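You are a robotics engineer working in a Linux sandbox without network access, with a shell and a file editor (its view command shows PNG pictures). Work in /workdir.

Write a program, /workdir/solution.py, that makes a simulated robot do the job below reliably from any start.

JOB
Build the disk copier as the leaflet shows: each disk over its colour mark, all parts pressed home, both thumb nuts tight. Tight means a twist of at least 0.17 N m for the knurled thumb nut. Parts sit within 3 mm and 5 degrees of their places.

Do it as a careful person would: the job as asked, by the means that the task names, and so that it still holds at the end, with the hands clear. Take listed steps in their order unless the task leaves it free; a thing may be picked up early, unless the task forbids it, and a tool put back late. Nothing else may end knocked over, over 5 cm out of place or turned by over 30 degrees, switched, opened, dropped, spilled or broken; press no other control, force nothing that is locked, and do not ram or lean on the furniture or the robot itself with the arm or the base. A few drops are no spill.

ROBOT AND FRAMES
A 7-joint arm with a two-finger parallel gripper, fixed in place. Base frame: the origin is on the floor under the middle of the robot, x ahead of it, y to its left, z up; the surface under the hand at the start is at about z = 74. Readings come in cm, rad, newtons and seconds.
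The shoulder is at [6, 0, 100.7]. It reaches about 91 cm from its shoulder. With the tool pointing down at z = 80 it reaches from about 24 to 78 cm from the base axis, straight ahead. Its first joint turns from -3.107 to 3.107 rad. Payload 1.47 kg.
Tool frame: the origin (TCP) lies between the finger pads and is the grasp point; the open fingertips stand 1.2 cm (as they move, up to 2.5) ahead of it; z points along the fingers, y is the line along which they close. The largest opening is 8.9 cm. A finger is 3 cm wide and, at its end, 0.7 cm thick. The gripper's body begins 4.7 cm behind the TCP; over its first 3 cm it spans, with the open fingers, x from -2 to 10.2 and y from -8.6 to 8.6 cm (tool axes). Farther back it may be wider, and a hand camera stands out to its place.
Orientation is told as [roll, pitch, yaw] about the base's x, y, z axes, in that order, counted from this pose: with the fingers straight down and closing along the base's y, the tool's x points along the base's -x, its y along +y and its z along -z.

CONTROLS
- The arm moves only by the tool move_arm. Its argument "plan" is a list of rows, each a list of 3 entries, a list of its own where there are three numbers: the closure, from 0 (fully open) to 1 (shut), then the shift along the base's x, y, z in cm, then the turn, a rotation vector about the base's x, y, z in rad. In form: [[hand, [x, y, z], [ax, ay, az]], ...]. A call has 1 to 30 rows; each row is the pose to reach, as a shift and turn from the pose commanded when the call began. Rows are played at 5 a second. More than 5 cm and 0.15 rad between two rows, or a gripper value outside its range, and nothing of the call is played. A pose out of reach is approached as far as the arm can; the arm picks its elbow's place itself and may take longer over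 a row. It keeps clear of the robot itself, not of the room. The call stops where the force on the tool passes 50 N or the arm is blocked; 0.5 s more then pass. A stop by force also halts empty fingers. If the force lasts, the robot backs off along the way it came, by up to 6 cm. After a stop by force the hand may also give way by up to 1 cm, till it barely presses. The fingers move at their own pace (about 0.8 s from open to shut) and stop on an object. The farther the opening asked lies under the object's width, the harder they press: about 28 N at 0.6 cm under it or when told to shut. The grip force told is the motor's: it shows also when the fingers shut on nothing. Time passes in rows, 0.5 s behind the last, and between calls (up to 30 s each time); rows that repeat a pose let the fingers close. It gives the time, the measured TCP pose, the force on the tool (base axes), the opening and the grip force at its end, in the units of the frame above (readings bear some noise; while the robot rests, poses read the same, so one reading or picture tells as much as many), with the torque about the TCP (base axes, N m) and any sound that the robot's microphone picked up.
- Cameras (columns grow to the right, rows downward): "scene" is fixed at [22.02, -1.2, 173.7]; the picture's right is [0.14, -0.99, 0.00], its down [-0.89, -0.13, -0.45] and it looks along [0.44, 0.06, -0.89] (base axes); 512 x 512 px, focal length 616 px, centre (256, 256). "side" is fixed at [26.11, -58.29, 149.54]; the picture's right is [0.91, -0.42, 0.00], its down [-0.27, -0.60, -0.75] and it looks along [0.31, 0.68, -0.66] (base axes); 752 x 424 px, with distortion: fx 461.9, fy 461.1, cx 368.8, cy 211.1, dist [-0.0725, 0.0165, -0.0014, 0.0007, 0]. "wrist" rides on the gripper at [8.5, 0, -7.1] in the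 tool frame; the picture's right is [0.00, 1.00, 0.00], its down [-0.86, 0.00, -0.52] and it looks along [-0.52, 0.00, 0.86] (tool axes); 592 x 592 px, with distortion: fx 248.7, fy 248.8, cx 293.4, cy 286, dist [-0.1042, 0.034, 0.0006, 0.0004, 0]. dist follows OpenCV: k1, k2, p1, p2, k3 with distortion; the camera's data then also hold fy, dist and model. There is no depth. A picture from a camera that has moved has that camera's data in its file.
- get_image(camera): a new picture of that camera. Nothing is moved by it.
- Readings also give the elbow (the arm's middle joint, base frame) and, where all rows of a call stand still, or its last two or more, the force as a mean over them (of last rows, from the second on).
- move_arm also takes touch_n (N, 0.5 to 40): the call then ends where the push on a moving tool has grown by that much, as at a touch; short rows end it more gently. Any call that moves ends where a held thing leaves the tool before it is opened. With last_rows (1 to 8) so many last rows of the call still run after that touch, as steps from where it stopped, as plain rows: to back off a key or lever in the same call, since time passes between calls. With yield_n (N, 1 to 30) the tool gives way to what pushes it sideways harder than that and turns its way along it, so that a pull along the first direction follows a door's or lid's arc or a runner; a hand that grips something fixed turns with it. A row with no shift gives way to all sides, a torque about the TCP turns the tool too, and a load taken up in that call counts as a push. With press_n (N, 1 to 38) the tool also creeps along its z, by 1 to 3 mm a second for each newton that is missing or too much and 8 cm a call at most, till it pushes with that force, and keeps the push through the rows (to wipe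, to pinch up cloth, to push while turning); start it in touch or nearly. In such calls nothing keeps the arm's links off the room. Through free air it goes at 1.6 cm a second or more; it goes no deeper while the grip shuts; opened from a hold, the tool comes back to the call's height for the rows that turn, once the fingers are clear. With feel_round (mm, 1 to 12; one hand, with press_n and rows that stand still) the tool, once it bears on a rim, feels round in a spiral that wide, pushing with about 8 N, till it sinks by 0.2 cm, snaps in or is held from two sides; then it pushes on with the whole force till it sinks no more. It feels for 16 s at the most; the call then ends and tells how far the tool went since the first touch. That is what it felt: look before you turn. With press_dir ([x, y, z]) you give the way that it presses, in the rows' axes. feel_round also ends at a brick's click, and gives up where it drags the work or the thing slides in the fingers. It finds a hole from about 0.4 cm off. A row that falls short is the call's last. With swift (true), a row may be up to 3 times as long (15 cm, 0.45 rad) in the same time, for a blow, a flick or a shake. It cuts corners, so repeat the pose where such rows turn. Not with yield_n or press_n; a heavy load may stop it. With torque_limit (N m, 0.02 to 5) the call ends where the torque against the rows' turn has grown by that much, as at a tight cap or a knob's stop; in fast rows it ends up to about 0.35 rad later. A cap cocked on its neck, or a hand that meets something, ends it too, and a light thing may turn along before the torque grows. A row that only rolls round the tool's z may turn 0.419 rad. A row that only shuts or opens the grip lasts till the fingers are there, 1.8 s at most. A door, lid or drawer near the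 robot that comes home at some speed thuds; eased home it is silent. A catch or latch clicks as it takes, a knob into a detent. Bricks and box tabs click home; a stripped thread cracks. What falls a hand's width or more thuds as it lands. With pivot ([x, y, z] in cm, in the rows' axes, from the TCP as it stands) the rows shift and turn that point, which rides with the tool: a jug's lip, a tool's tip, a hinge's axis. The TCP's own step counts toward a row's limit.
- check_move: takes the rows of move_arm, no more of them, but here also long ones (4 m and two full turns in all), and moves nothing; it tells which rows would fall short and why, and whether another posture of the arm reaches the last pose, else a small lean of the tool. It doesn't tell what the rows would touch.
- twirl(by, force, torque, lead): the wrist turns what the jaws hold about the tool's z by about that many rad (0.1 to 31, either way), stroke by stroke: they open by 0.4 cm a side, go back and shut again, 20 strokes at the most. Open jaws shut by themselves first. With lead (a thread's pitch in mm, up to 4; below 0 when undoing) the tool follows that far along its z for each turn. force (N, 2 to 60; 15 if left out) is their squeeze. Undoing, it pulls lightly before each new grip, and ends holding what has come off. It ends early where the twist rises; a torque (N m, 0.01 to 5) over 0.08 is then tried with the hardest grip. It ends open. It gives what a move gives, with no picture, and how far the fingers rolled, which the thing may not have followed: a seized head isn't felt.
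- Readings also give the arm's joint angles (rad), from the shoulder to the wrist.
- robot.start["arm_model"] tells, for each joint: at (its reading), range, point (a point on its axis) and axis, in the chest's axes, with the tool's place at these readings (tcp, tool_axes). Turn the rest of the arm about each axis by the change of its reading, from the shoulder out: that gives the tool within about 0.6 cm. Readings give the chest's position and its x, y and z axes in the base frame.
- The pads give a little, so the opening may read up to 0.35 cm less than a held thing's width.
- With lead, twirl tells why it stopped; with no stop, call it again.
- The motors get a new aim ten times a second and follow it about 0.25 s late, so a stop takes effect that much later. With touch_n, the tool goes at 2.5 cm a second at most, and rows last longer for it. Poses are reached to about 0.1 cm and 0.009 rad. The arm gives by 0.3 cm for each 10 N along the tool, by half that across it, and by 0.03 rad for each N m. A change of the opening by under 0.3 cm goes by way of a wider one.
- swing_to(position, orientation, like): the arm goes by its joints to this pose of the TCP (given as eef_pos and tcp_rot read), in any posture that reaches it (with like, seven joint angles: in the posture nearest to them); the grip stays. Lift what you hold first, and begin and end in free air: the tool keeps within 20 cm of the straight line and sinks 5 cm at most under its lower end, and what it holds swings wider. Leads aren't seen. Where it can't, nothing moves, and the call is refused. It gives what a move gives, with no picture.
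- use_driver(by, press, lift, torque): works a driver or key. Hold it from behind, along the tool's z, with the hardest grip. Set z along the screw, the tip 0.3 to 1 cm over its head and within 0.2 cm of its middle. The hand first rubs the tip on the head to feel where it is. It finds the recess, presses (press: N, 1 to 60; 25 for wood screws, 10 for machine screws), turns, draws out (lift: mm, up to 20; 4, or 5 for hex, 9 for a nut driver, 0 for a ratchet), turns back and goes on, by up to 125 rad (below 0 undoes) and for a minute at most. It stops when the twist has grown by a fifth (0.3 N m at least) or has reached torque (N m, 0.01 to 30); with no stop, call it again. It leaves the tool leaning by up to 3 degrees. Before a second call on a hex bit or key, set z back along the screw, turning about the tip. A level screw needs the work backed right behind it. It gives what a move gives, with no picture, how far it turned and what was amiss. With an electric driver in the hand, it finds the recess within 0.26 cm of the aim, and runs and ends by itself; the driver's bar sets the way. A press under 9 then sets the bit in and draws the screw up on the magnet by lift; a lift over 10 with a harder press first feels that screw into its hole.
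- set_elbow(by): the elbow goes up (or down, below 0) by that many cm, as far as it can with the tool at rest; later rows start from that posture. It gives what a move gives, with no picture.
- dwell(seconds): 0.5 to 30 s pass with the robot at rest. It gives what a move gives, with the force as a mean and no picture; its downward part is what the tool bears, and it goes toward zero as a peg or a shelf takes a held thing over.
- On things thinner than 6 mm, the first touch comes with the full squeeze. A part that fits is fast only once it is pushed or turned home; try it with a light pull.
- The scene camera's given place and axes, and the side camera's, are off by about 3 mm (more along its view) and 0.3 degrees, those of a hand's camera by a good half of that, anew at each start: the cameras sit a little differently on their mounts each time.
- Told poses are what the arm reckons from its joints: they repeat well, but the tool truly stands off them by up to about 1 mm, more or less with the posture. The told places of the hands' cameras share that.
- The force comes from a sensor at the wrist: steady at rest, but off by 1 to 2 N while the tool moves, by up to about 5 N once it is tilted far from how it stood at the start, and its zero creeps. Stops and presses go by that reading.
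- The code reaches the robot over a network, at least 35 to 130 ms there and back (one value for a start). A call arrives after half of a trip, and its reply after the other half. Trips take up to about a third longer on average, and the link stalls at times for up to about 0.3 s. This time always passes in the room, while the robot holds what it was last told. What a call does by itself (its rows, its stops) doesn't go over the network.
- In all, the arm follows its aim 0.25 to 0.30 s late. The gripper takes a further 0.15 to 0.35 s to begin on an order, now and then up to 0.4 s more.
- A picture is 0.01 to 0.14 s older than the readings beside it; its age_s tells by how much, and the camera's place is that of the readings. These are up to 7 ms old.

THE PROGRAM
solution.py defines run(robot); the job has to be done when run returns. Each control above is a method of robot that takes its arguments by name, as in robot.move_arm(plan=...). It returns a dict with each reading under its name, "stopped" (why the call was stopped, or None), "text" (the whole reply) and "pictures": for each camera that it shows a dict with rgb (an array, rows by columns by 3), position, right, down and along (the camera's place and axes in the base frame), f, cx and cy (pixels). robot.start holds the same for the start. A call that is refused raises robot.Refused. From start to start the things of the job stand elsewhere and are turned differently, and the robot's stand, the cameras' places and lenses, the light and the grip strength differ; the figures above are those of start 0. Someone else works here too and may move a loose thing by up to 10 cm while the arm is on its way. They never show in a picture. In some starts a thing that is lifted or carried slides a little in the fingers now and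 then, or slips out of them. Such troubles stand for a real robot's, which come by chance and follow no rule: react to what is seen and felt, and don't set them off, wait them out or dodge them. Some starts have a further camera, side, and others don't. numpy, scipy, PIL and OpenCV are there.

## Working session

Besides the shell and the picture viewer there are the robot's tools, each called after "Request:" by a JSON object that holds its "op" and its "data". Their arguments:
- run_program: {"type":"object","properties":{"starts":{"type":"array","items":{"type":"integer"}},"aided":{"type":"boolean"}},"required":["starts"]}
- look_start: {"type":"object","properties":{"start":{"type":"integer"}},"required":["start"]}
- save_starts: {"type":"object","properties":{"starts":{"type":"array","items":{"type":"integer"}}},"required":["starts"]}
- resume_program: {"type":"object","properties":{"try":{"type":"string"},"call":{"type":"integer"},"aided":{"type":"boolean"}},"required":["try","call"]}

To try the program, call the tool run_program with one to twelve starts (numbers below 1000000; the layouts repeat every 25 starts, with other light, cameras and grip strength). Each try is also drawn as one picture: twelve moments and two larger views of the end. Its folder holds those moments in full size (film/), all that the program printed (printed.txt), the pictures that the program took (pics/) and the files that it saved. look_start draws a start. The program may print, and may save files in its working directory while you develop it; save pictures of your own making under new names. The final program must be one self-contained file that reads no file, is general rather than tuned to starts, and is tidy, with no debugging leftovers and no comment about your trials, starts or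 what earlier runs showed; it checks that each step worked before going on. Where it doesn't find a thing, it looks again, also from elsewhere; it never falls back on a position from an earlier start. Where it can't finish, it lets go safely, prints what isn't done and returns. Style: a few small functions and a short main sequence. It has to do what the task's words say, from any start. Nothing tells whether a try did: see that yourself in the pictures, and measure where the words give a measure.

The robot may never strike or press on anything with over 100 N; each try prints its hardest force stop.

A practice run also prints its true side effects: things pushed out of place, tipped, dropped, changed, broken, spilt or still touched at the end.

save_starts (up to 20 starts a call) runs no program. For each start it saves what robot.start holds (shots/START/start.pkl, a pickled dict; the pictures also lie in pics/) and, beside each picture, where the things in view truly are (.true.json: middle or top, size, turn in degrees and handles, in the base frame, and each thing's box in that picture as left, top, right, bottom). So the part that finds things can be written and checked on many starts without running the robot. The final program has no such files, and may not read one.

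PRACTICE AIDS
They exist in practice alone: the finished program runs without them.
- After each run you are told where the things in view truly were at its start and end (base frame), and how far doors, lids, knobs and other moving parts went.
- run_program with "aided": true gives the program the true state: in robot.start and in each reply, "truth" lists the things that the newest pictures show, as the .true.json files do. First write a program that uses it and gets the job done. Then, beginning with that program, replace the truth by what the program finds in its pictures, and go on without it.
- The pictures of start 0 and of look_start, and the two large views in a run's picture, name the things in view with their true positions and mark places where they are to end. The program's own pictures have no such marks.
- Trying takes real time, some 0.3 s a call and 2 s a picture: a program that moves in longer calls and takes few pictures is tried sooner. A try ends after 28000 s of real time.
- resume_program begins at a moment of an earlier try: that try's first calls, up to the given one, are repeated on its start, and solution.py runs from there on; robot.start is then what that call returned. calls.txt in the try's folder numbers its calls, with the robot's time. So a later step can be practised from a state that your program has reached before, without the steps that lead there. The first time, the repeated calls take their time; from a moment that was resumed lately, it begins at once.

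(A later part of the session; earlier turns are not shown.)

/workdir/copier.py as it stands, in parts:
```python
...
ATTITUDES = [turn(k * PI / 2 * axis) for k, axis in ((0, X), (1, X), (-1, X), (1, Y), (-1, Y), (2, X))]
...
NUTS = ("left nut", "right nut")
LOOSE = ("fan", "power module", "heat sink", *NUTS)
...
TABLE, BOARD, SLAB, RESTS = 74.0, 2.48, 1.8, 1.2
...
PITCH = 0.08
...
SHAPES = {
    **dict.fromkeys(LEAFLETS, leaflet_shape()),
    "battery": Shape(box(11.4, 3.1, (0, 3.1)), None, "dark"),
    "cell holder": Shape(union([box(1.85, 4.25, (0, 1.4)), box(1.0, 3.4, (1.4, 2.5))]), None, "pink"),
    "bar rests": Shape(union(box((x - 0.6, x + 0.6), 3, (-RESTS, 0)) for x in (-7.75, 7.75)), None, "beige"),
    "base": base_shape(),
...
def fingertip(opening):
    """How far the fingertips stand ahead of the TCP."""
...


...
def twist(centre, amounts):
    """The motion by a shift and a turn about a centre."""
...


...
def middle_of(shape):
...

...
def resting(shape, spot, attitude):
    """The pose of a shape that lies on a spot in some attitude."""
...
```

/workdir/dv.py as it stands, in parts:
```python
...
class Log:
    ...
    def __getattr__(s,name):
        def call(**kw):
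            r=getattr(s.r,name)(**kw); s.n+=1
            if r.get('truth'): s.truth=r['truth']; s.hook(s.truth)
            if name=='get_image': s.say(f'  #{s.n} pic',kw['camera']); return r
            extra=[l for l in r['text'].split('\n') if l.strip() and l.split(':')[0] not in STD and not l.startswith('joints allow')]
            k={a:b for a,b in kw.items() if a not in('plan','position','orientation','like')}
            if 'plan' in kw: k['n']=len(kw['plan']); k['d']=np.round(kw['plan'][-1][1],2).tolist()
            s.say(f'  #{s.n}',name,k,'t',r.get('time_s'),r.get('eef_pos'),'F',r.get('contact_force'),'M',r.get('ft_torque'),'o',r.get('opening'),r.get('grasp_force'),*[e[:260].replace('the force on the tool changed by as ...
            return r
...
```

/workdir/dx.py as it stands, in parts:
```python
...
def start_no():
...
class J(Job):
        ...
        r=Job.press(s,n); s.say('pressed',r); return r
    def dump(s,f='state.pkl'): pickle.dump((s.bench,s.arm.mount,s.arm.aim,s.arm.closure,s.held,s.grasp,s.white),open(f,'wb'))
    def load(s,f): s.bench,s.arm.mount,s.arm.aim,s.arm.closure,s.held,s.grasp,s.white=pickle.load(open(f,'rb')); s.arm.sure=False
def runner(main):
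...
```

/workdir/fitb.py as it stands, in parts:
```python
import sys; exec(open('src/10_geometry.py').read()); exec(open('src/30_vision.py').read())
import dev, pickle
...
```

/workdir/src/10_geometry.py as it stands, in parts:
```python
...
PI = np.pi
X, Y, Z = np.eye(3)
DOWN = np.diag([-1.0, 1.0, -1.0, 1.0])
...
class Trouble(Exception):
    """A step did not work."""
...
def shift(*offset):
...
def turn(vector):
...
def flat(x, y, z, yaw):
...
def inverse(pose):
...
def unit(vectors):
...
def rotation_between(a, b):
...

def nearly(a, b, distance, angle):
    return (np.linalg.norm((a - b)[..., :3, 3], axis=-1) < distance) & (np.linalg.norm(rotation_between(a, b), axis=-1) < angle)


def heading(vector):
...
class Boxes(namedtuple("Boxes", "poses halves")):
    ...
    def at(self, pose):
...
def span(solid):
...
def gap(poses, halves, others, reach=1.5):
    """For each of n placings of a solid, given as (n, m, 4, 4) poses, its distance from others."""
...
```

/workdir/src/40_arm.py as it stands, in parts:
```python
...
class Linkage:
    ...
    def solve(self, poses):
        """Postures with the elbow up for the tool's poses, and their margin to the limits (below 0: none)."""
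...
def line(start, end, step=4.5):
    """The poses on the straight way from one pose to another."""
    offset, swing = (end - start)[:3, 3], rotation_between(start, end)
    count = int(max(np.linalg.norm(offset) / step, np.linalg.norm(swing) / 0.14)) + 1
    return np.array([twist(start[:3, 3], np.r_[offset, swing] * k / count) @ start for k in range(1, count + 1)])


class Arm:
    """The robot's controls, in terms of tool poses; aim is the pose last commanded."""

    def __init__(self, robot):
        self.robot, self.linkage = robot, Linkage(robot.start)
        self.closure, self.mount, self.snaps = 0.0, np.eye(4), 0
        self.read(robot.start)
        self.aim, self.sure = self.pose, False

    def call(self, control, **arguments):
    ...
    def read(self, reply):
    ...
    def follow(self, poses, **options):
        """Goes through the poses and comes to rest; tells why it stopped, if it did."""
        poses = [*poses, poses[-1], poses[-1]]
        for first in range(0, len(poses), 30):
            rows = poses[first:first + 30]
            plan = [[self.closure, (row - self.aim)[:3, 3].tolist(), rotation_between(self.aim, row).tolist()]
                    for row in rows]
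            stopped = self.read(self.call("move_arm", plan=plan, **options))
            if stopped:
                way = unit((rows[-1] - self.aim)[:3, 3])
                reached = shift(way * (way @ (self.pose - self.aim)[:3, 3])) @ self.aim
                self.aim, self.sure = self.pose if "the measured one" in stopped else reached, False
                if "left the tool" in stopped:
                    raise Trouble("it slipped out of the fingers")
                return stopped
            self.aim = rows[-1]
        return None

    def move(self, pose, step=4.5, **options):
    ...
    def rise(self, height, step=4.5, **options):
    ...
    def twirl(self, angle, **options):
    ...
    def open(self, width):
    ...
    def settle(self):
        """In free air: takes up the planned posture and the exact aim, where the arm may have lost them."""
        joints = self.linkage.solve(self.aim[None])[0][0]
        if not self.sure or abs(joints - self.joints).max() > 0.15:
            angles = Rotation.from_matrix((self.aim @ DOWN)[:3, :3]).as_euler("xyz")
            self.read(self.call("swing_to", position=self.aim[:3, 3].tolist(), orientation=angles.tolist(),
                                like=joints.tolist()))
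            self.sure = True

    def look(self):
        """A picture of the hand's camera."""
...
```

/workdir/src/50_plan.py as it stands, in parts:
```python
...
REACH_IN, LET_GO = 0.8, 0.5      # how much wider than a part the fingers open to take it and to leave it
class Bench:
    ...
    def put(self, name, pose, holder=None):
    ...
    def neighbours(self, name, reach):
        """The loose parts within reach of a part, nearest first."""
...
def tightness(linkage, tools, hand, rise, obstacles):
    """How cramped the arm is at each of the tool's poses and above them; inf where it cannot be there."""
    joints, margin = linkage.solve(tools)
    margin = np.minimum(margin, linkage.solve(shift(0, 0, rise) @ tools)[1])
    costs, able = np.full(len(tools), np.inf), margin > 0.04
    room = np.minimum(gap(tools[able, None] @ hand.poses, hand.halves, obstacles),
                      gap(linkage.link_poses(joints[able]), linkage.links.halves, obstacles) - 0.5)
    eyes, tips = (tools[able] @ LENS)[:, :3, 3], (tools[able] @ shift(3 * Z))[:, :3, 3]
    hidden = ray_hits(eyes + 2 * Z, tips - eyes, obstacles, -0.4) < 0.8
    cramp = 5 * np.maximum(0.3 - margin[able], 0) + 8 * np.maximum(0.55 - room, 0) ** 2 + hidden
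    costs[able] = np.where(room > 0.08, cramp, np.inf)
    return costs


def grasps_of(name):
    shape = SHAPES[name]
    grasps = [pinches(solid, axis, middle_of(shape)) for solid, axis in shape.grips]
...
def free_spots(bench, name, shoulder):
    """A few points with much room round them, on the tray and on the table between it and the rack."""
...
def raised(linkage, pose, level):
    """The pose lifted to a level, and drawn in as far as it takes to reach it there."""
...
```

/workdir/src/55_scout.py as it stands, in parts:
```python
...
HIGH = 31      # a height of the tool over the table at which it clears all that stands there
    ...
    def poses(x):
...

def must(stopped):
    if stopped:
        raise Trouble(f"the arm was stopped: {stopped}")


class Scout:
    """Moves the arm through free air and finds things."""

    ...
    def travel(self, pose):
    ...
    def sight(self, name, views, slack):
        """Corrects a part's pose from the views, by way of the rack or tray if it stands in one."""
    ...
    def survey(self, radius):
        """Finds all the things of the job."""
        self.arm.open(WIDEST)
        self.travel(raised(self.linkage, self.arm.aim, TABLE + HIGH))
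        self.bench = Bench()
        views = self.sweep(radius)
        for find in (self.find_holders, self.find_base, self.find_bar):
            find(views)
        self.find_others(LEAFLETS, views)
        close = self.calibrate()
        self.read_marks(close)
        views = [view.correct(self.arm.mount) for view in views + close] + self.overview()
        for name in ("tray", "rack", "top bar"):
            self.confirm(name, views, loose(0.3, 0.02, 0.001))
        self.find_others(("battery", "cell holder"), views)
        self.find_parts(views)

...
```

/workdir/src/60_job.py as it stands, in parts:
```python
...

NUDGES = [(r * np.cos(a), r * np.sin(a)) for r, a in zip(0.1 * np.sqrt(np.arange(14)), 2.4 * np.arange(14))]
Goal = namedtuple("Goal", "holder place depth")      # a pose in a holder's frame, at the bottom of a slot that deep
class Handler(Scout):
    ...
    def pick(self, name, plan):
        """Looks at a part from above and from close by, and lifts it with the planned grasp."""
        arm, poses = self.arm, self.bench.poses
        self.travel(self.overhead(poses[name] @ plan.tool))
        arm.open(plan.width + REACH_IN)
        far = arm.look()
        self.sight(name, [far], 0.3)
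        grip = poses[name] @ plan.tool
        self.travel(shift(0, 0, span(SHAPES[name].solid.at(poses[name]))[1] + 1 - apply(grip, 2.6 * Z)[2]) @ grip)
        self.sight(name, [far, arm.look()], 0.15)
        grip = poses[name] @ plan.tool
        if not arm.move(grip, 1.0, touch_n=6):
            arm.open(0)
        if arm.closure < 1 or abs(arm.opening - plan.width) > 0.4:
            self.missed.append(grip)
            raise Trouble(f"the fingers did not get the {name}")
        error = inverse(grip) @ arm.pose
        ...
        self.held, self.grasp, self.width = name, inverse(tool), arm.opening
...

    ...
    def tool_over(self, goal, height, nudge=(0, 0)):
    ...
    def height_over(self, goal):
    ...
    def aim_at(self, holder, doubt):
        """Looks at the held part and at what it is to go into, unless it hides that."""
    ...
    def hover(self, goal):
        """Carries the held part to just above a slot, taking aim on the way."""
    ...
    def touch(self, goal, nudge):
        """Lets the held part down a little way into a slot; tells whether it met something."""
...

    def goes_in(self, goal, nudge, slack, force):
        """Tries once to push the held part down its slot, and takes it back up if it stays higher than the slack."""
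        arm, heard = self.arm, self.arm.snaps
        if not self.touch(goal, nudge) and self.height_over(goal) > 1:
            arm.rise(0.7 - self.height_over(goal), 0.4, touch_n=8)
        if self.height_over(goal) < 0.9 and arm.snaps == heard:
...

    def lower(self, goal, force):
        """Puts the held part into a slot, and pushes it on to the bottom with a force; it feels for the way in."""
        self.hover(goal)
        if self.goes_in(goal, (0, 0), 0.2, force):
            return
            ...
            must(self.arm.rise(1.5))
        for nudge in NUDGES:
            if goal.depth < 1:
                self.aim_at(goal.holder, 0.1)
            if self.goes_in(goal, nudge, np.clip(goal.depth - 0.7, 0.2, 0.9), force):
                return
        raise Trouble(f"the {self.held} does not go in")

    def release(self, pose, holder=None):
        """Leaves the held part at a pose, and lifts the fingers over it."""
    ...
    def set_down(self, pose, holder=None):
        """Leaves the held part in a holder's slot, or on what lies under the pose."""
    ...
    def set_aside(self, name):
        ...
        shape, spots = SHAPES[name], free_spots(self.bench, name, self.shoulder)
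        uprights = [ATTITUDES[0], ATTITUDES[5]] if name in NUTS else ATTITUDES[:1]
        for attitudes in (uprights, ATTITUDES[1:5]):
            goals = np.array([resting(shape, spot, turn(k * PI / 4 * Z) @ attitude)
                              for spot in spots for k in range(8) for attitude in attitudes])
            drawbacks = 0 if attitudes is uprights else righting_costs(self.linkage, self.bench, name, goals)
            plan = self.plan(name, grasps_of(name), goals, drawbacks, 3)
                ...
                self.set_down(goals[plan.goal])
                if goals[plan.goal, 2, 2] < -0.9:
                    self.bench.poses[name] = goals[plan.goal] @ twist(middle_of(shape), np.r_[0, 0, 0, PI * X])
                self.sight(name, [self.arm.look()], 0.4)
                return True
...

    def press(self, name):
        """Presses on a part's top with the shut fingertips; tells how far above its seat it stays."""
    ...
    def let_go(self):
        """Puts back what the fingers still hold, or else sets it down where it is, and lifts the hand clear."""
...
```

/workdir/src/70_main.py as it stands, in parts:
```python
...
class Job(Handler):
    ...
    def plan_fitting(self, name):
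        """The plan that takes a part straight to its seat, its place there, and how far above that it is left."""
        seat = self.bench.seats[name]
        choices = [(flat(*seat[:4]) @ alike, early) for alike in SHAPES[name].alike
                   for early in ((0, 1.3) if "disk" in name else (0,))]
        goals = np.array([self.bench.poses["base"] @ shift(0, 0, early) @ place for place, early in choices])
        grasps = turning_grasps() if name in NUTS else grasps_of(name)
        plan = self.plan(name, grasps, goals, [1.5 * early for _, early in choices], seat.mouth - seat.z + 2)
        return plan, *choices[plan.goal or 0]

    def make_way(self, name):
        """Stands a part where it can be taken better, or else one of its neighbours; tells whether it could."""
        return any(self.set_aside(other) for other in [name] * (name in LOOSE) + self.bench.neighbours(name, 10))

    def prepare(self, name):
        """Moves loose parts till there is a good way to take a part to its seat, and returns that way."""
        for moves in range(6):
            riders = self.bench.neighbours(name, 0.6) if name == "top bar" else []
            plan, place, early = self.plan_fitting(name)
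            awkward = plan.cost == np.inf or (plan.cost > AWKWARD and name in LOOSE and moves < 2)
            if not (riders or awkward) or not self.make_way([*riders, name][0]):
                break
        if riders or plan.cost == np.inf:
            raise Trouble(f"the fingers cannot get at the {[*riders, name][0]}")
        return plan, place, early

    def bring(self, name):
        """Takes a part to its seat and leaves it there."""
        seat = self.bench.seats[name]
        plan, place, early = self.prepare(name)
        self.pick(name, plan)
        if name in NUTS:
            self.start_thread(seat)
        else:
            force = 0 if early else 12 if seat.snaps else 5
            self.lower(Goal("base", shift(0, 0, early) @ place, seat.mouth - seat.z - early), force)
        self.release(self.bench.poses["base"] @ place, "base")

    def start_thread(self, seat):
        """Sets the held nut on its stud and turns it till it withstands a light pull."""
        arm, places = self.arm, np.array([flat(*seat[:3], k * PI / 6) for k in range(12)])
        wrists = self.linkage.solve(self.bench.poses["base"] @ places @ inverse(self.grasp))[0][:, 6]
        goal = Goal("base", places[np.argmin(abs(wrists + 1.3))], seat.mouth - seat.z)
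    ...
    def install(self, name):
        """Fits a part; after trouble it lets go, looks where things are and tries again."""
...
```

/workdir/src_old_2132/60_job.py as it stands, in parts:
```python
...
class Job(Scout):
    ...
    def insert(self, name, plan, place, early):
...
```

```bash
cd /workdir && python - <<'E'
import re
def sub(f,a,b):
    s=open(f).read(); assert s.count(a)==1,(f,a,s.count(a)); open(f,'w').write(s.replace(a,b))
sub('src/55_scout.py','(self.find_holders, self.find_base, self.find_bar)','(self.find_holders, self.find_bar, self.find_base)')
sub('src/10_geometry.py','''def nearly(a, b''','''def step_between(a, b):
    """The shift and the turn that lead from one pose to another."""
    return np.r_[(b - a)[:3, 3], rotation_between(a, b)]


def nearly(a, b''')
sub('src/40_arm.py','''    offset, swing = (end - start)[:3, 3], rotation_between(start, end)
    count = int(max(np.linalg.norm(offset) / step, np.linalg.norm(swing) / 0.14)) + 1
    return np.array([twist(start[:3, 3], np.r_[offset, swing] * k / count) @ start for k in range(1, count + 1)])
''','''    way = step_between(start, end)
    count = int(max(np.linalg.norm(way[:3]) / step, np.linalg.norm(way[3:]) / 0.14)) + 1
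    return np.array([twist(start[:3, 3], way * k / count) @ start for k in range(1, count + 1)])
''')
sub('src/40_arm.py','''            plan = [[self.closure, (row - self.aim)[:3, 3].tolist(), rotation_between(self.aim, row).tolist()]
                    for row in rows]
''','''            plan = [[self.closure, *step_between(self.aim, row).reshape(2, 3).tolist()] for row in rows]
''')
sub('src/40_arm.py','''                way = unit((rows[-1] - self.aim)[:3, 3])
                reached = shift(way * (way @ (self.pose - self.aim)[:3, 3])) @ self.aim
''','''                way = unit(step_between(self.aim, rows[-1]))
                reached = twist(self.aim[:3, 3], way * (way @ step_between(self.aim, self.pose))) @ self.aim
''')
sub('src/40_arm.py','''        """In free air: takes up the planned posture and the exact aim, where the arm may have lost them."""
        joints = self.linkage.solve(self.aim[None])[0][0]
        if not self.sure or abs(joints - self.joints).max() > 0.15:
            angles = Rotation.from_matrix((self.aim @ DOWN)[:3, :3]).as_euler("xyz")
            self.read(self.call("swing_to", position=self.aim[:3, 3].tolist(), orientation=angles.tolist(),
                                like=joints.tolist()))
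            self.sure = True
''','''        """In free air: takes up the exact aim and the planned posture, by steps so small that the tool stays put."""
        planned = self.linkage.solve(self.aim[None])[0][0]
        angles = Rotation.from_matrix((self.aim @ DOWN)[:3, :3]).as_euler("xyz")
        for _ in range(4):
            off = abs(planned - self.joints).max()
            if self.sure and off < 0.15:
                return
            like = self.joints + (planned - self.joints) * 0.3 / max(off, 0.3)
            try:
                reply = self.robot.swing_to(position=self.aim[:3, 3].tolist(), orientation=angles.tolist(), like=like.tolist())
            except self.robot.Refused:
                return
            if self.read(reply):
                self.aim, self.sure = self.pose, False
                must(reply["stopped"])
            self.sure = True
''')
sub('src/55_scout.py','''def must(stopped):
    if stopped:
        raise Trouble(f"the arm was stopped: {stopped}")


''','')
sub('src/40_arm.py','''class Arm:
''','''def must(stopped):
    if stopped:
        raise Trouble(f"the arm was stopped: {stopped}")


class Arm:
''')
sub('src/50_plan.py','''    costs[able] = np.where(room > 0.08, cramp, np.inf)
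    return costs
''','''    costs[able] = np.where(room > 0.08, cramp, np.inf)
    for height in (4, 8, 12):
        able = np.flatnonzero(costs < np.inf)
        costs[able[gap(shift(0, 0, height) @ tools[able, None] @ hand.poses, hand.halves, obstacles, 0.1) < 0.08]] = np.inf
    return costs
''')
sub('src/60_job.py','''        self.sight(name, [far, arm.look()], 0.15)
''','''        near = arm.look()
        if name in LOOSE:
            self.sight(name, [near], 0.15)
        self.sight(name, [far, near], 0.15)
''')
sub('src/60_job.py','''    def goes_in(self, goal, nudge, slack, force):
        """Tries once to push the held part down its slot, and takes it back up if it stays higher than the slack."""
        arm, heard = self.arm, self.arm.snaps
        if not self.touch(goal, nudge) and self.height_over(goal) > 1:
''','''    def sidle(self, goal, nudge):
        """Leads a disk in corner first, pushing a wall that leans inward out of its way; tells whether it met something."""
        arm, corner = self.arm, shift(0, 3.5, 0)
        tilted = goal._replace(place=goal.place @ corner @ turn(-0.17 * X) @ inverse(corner))
        arm.move(self.tool_over(tilted, goal.depth + 1, nudge - 0.5 * Y[:2]), 1.5, touch_n=6)
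        if arm.rise(-1.45, 0.25, touch_n=4):
            return True
        arm.move(self.tool_over(tilted, goal.depth - 0.45, nudge + 0.45 * Y[:2]), 0.1, touch_n=2.5)
        pivot = arm.aim @ self.grasp @ corner @ shift(0.4 * Z)
        upright = pivot @ turn(0.17 * X) @ inverse(pivot) @ arm.aim
        return arm.move(upright, 0.2, touch_n=4) or arm.move(self.tool_over(goal, goal.depth - 0.7, nudge), 0.1, touch_n=4)

    def goes_in(self, goal, nudge, enter, slack, force):
        """Tries once to push the held part down its slot, and takes it back up if it stays higher than the slack."""
        arm, heard = self.arm, self.arm.snaps
        if not enter(goal, nudge) and self.height_over(goal) > 1:
''')
sub('src/60_job.py','if self.goes_in(goal, (0, 0), 0.2, force):','if self.goes_in(goal, (0, 0), self.touch, 0.2, force):')
sub('src/60_job.py','''        for nudge in NUDGES:
            if goal.depth < 1:
                self.aim_at(goal.holder, 0.1)
            if self.goes_in(goal, nudge, np.clip(goal.depth - 0.7, 0.2, 0.9), force):
''','''        enter = self.sidle if goal.depth > 5 else self.touch
        for nudge in NUDGES:
            if goal.depth < 1:
                self.aim_at(goal.holder, 0.1)
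            if self.goes_in(goal, nudge, enter, np.clip(goal.depth - 0.7, 0.2, 0.9), force):
''')
sub('src/60_job.py','NUDGES = [(r * np.cos(a), r * np.sin(a)) for r, a in zip(0.1 * np.sqrt(np.arange(14)), 2.4 * np.arange(14))]',
 'NUDGES = [0.1 * np.sqrt(k) * np.array([np.cos(2.4 * k), np.sin(2.4 * k)]) for k in range(14)]')
sub('src/60_job.py','''        uprights = [ATTITUDES[0], ATTITUDES[5]] if name in NUTS else ATTITUDES[:1]
        for attitudes in (uprights, ATTITUDES[1:5]):
''','''        for attitudes in (ATTITUDES[:1], ATTITUDES[1:5]):
''')
sub('src/60_job.py','drawbacks = 0 if attitudes is uprights else','drawbacks = 0 if len(attitudes) == 1 else')
sub('src/60_job.py','''                if goals[plan.goal, 2, 2] < -0.9:
                    self.bench.poses[name] = goals[plan.goal] @ twist(middle_of(shape), np.r_[0, 0, 0, PI * X])
''','')
sub('src/70_main.py','''            riders = self.bench.neighbours(name, 0.6) if name == "top bar" else []
''','''            riders = [other for other in self.bench.neighbours(name, 0.6) if name == "top bar"
                      and span(SHAPES[other].solid.at(self.bench.poses[other]))[1] > TABLE + RESTS + 0.4]
''')
sub('src/70_main.py','''        if riders or plan.cost == np.inf:
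            raise Trouble(f"the fingers cannot get at the {[*riders, name][0]}")
''','''        if plan.cost == np.inf:
            raise Trouble(f"the fingers cannot get at the {name}")
''')
sub('src/70_main.py','''        seat = self.bench.seats[name]
        plan, place, early = self.prepare(name)
        self.pick(name, plan)
        if name in NUTS:
            self.start_thread(seat)
        else:
            force = 0 if early else 12 if seat.snaps else 5
            self.lower(Goal("base", shift(0, 0, early) @ place, seat.mouth - seat.z - early), force)
        self.release(self.bench.poses["base"] @ place, "base")

    def start_thread(self, seat):
        """Sets the held nut on its stud and turns it till it withstands a light pull."""
        arm, places = self.arm, np.array([flat(*seat[:3], k * PI / 6) for k in range(12)])
        wrists = self.linkage.solve(self.bench.poses["base"] @ places @ inverse(self.grasp))[0][:, 6]
        goal = Goal("base", places[np.argmin(abs(wrists + 1.3))], seat.mouth - seat.z)
        self.hover(goal)
        for nudge in NUDGES:
            must(arm.move(self.tool_over(goal, goal.depth + 0.8, nudge)))
            arm.move(self.tool_over(goal, -0.1, nudge), 0.15, touch_n=4)
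            turned = twist((arm.aim @ self.grasp)[:3, 3], np.array([0, 0, -0.1, 0, 0, -2.6])) @ arm.aim
            must(arm.move(turned))
            if arm.rise(0.8, 0.1, touch_n=3):
                return must(arm.move(shift(0, 0, 0.05) @ turned))
        raise Trouble(f"the {self.held} does not take the thread")

    def tighten(self, name):
        """Runs a nut down its stud till the twist rises, and pulls it up well over the twist asked for."""
        arm, seat = self.arm, self.bench.seat(name)
        arm.open(2.4 + REACH_IN)
        for turns in (4, 2, 2, 2, 2):
            tool = flat(*seat[:3, 3] + (0.2 + fingertip(2.4) + PITCH * turns) * Z, heading(-arm.aim[:3, 0])) @ DOWN
            if not nearly(tool, arm.aim, 1.5, 0.2):
                self.travel(shift(0, 0, 3) @ tool)
            must(arm.move(tool, 1.0, touch_n=6))
            if "twist" in (arm.twirl(2 * PI * turns, lead=10 * PITCH, torque=0.22) or ""):
                arm.twirl(2.0, lead=10 * PITCH, torque=0.3)
                return must(arm.rise(3.5, 1.5))
        raise Trouble(f"the {name} does not get tight")
''','''        seat = self.bench.seats[name]
        for _ in range(3):
            plan, place, early = self.prepare(name)
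            self.pick(name, plan)
            if name not in NUTS:
                force = 0 if early else 12 if seat.snaps else 5
                self.lower(Goal("base", shift(0, 0, early) @ place, seat.mouth - seat.z - early), force)
            elif not self.start_thread(seat):
                self.lay_down_nut()
                continue
            return self.release(self.bench.poses["base"] @ place, "base")
        raise Trouble(f"the {name} takes the thread neither way up")

    def wound_back(self, tool):
        """A pose of the tool, turned about its own axis so that the wrist has room for a stroke."""
        tools = np.array([tool @ turn(k * PI / 12 * Z) for k in range(24)])
        return tools[np.argmin(abs(self.linkage.solve(tools)[0][:, 6] + 1.3))]

    def start_thread(self, seat):
        """Sets the held nut on its stud and turns it till it withstands a light pull; False if it just slides over the stud."""
        arm, base = self.arm, self.bench.poses["base"]
        place = inverse(base) @ self.wound_back(base @ flat(*seat[:4]) @ inverse(self.grasp)) @ self.grasp
        goal = Goal("base", flat(*seat[:3], heading(place[:3, 0])), seat.mouth - seat.z)
        self.hover(goal)
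        for nudge in NUDGES:
            must(arm.move(self.tool_over(goal, goal.depth + 0.8, nudge)))
            arm.move(self.tool_over(goal, -0.1, nudge), 0.15, touch_n=4)
            if self.height_over(goal) < 0.25 and not arm.rise(1.5, 0.15, touch_n=6):
                return False
            turned = twist((arm.aim @ self.grasp)[:3, 3], np.array([0, 0, -0.1, 0, 0, -2.6])) @ arm.aim
            must(arm.move(turned))
            if arm.rise(0.8, 0.1, touch_n=3):
                must(arm.move(shift(0, 0, 0.05) @ turned))
                return True
        raise Trouble(f"the {self.held} does not take the thread")

    def lay_down_nut(self):
        """Leaves the held nut on a free spot, noted as lying upside down, so that it is turned over next."""
        self.grasp = self.grasp @ shift(1.2 * Z) @ turn(PI * X)
        spot = free_spots(self.bench, self.held, self.shoulder)[0]
        self.set_down(resting(SHAPES[self.held], spot, self.wound_back(shift(spot + 3 * Z) @ DOWN) @ self.grasp))

    def tighten(self, name):
        """Runs a nut down its stud till the twist rises, and pulls it up well over the twist asked for."""
        arm, seat = self.arm, self.bench.seat(name)
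        for turns in (4, 2, 2, 2, 2):
            tool = self.wound_back(seat @ shift(0, 0, 0.2 + fingertip(2.4) + PITCH * turns) @ DOWN)
            arm.open(2.4 + REACH_IN)
            self.travel(shift(0, 0, 3) @ tool)
            must(arm.move(tool, 1.0, touch_n=6))
            tight = "twist" in (arm.twirl(2 * PI * turns, lead=10 * PITCH, torque=0.22) or "")
            if tight:
                arm.twirl(2.0, lead=10 * PITCH, torque=0.3)
            arm.open(2.4 + REACH_IN)
            must(arm.rise(3.5, 1.5))
            if tight:
                return
        raise Trouble(f"the {name} does not get tight")
''')
sub('dv.py',"r.get('grasp_force'),*[e","r.get('grasp_force'),*(['J',r.get('joint angles')] if name!='move_arm' or k.get('n',0)>12 and 'touch_n' not in k else []),*[e")
sub('dx.py','''    def dump(s,''','''    def fresh(s,run):
        import glob; f=min(glob.glob(f'/workdir/runs/{run}/state_*.pkl'),key=lambda f:int(f.split('_')[-1][:-4])); aim=s.arm.aim; s.load(f); s.arm.aim=aim; s.arm.closure=0.0
        s.travel(raised(s.linkage,aim,TABLE+HIGH))
    def dump(s,''')
E
./build.sh; cat > solution.py <<'E'
import sys; sys.path.insert(0,'/workdir')
from dx import *
def main(R,say):
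    j=J(R); n=start_no(); j.fresh(f'020_start{n}')
    if n==306:
        j.install('right nut')
    else:
        for w in ('back wall','front wall'):
            j.install(w)
        j.install('red disk')
        for w in ('back wall','front wall'):
            j.press(w); j.arm.rise(-2.5,0.3,touch_n=4); j.arm.rise(-2.5,0.15,touch_n=35); j.arm.rise(3)
        j.let_go()
        for w in ('fan','dust filter'):
            j.install(w); j.press(w); j.arm.rise(-2.5,0.3,touch_n=4); j.arm.rise(-2.5,0.15,touch_n=35); j.arm.rise(3); j.let_go()
    j.let_go()
run=runner(main)
E
python -c "import solution"
```

```text
(no output)
```

Request:
{"op": "run_program", "data": {"starts": [305,306,317], "aided": true}}

```text
start 305: the program ran to its end; ended at 334 s after 170 calls; force stops 0; side effects: none; picture: runs/021_start305/film.png
truly, at the start (base frame, cm): disk copier base middle [54.4, -12.1, 81.9], turned -90.0 degrees; ribbed guide wall middle [62.1, 12.0, 78.8], turned -88.0 degrees; ribbed guide wall middle [56.6, 11.9, 78.8], turned -88.0 degrees; square case fan middle [80.9, -44.6, 77.0], turned -124.0 degrees; white dust filter middle [50.8, 11.7, 78.3], turned 2.0 degrees; top bar middle [70.8, -12.1, 75.5], turned -85.0 degrees; copier memory module middle [69.3, -35.0, 76.3], turned -90.0 degrees; copier memory module middle [69.3, -39.0, 76.3], turned -90.0 degrees; gold heat sink middle [45.6, -43.7, 75.2], turned 42.0 degrees; black power module middle [45.3, -23.6, 74.9], turned -63.0 degrees; purple boot stick middle [52.8, -29.6, 77.2], turned -90.0 degrees; red disk caddy middle [70.9, 11.1, 80.1], turned -88.0 degrees; orange disk caddy middle [70.7, 18.3, 80.1], turned -88.0 degrees; yellow disk caddy middle [71.0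, 6.3, 80.1], turned -88.0 degrees; green disk caddy middle [70.8, 13.5, 80.1], turned -88.0 degrees; blue disk caddy middle [70.9, 8.7, 80.1], turned -88.0 degrees
truly, at the end (base frame, cm): disk copier base middle [54.4, -12.1, 81.9], turned -90.0 degrees; ribbed guide wall middle [57.9, -11.3, 79.4], turned -90.0 degrees; ribbed guide wall middle [50.8, -11.3, 79.4], turned 91.0 degrees; square case fan middle [54.4, -4.6, 79.5], turned 90.0 degrees; white dust filter middle [54.4, -2.3, 80.4], turned -90.0 degrees; top bar middle [70.8, -12.1, 75.5], turned -85.0 degrees; copier memory module middle [69.3, -35.0, 76.3], turned -90.0 degrees; copier memory module middle [69.3, -39.0, 76.3], turned -90.0 degrees; gold heat sink middle [45.6, -43.7, 75.2], turned 42.0 degrees; black power module middle [45.3, -23.6, 74.9], turned -63.0 degrees; purple boot stick middle [52.8, -29.6, 77.2], turned -90.0 degrees; red disk caddy middle [54.2, -7.1, 83.0], turned -89.0 degrees; orange disk caddy middle [70.7, 18.3, 80.1], turned -88.0 degrees; yellow disk caddy middle [71.0, 6.3, 80.1], turned -88.0 degrees; green disk caddy middle [70.8, 13.5, 80.1], turned -88.0 degrees; blue disk caddy middle [70.9, 8.7, 80.1], turned -88.0 degrees

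start 306: the program ran to its end; ended at 2430 s after 683 calls; force stops 0; side effects: none; picture: runs/021_start306/film.png
truly, at the start (base frame, cm): disk copier base middle [3.0, -51.5, 81.9], turned -180.0 degrees; ribbed guide wall middle [27.6, -57.5, 78.8], turned 180.0 degrees; ribbed guide wall middle [27.6, -52.0, 78.8], turned -180.0 degrees; square case fan middle [-2.4, -38.9, 77.0], turned -54.0 degrees; white dust filter middle [27.6, -46.3, 78.3], turned -90.0 degrees; top bar middle [3.3, -62.9, 75.5], turned -177.0 degrees; copier memory module middle [-20.1, -64.3, 76.3], turned 180.0 degrees; copier memory module middle [-24.1, -64.3, 76.3], turned 180.0 degrees; gold heat sink middle [3.5, -58.6, 75.2], turned 85.0 degrees; black power module middle [-2.9, -58.8, 75.5], turned -178.0 degrees; purple boot stick middle [-14.6, -47.8, 77.2], turned -180.0 degrees; red disk caddy middle [26.4, -66.3, 80.1], turned 180.0 degrees; orange disk caddy middle [33.6, -66.3, 80.1], turned 180.0 degrees; yellow disk caddy middle [21.6, -66.3, 80.1], turned 180.0 degrees; green disk caddy middle [28.8, -66.3, 80.1], turned 180.0 degrees; blue disk caddy middle [24.0, -66.3, 80.1], turned 180.0 degrees
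truly, at the end (base frame, cm): disk copier base middle [3.0, -51.5, 81.9], turned -180.0 degrees; ribbed guide wall middle [27.6, -57.5, 78.8], turned 180.0 degrees; ribbed guide wall middle [27.6, -52.0, 78.8], turned -180.0 degrees; square case fan middle [-2.4, -38.9, 77.0], turned -54.0 degrees; white dust filter middle [27.6, -46.3, 78.3], turned -90.0 degrees; top bar middle [3.3, -62.9, 75.5], turned -177.0 degrees; copier memory module middle [-20.1, -64.3, 76.3], turned 180.0 degrees; copier memory module middle [-24.1, -64.3, 76.3], turned 180.0 degrees; gold heat sink middle [3.5, -58.6, 75.2], turned 85.0 degrees; black power module middle [-2.9, -58.8, 75.5], turned -178.0 degrees; purple boot stick middle [-14.6, -47.8, 77.2], turned -180.0 degrees; red disk caddy middle [26.4, -66.3, 80.1], turned 180.0 degrees; orange disk caddy middle [33.6, -66.3, 80.1], turned 180.0 degrees; yellow disk caddy middle [21.6, -66.3, 80.1], turned 180.0 degrees; green disk caddy middle [28.8, -66.3, 80.1], turned 180.0 degrees; blue disk caddy middle [24.0, -66.3, 80.1], turned 180.0 degrees
Trouble with the right nut: there is no clear way for the arm.
Trouble with the right nut: the right nut does not get tight.
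Trouble with the right nut: the right nut does not get tight.
Trouble with the right nut: the right nut does not get tight.
Trouble with the right nut: the right nut does not get tight.
Trouble with the right nut: the right nut does not get tight.

start 317: the program ran to its end; ended at 288 s after 144 calls; force stops 0; side effects: none; picture: runs/021_start317/film.png
truly, at the start (base frame, cm): disk copier base middle [48.7, -0.8, 81.9], turned 69.0 degrees; ribbed guide wall middle [60.3, 22.5, 78.8], turned -91.0 degrees; ribbed guide wall middle [54.8, 22.6, 78.8], turned -91.0 degrees; square case fan middle [64.0, -21.8, 77.4], turned -94.0 degrees; white dust filter middle [49.1, 22.7, 78.3], turned -1.0 degrees; top bar middle [70.3, -0.6, 75.5], turned -89.0 degrees; copier memory module middle [63.7, -26.7, 76.3], turned -94.0 degrees; copier memory module middle [63.4, -30.7, 76.3], turned -94.0 degrees; gold heat sink middle [66.2, -37.2, 75.0], turned -66.0 degrees; black power module middle [75.2, -37.1, 74.9], turned -30.0 degrees; purple boot stick middle [47.6, -20.1, 77.2], turned -94.0 degrees; red disk caddy middle [69.1, 21.2, 80.1], turned -91.0 degrees; orange disk caddy middle [69.1, 28.4, 80.1], turned -91.0 degrees; yellow disk caddy middle [69.0, 16.4, 80.1], turned -91.0 degrees; green disk caddy middle [69.1, 23.6, 80.1], turned -91.0 degrees; blue disk caddy middle [69.0, 18.8, 80.1], turned -91.0 degrees
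truly, at the end (base frame, cm): disk copier base middle [48.7, -0.8, 81.9], turned 69.0 degrees; ribbed guide wall middle [45.2, -0.3, 79.4], turned 69.0 degrees; ribbed guide wall middle [51.7, -2.8, 79.4], turned -111.0 degrees; square case fan middle [46.1, -7.8, 79.5], turned 69.0 degrees; white dust filter middle [45.2, -10.0, 80.4], turned 69.0 degrees; top bar middle [70.3, -0.6, 75.5], turned -89.0 degrees; copier memory module middle [63.7, -26.7, 76.3], turned -94.0 degrees; copier memory module middle [63.4, -30.8, 76.3], turned -94.0 degrees; gold heat sink middle [66.2, -37.2, 75.0], turned -66.0 degrees; black power module middle [75.2, -37.1, 74.9], turned -30.0 degrees; purple boot stick middle [47.6, -20.1, 77.2], turned -94.0 degrees; red disk caddy middle [47.0, -5.5, 83.0], turned 69.0 degrees; orange disk caddy middle [69.1, 28.4, 80.1], turned -91.0 degrees; yellow disk caddy middle [69.0, 16.4, 80.1], turned -91.0 degrees; green disk caddy middle [69.1, 23.6, 80.1], turned -91.0 degrees; blue disk caddy middle [69.0, 18.8, 80.1], turned -91.0 degrees
```

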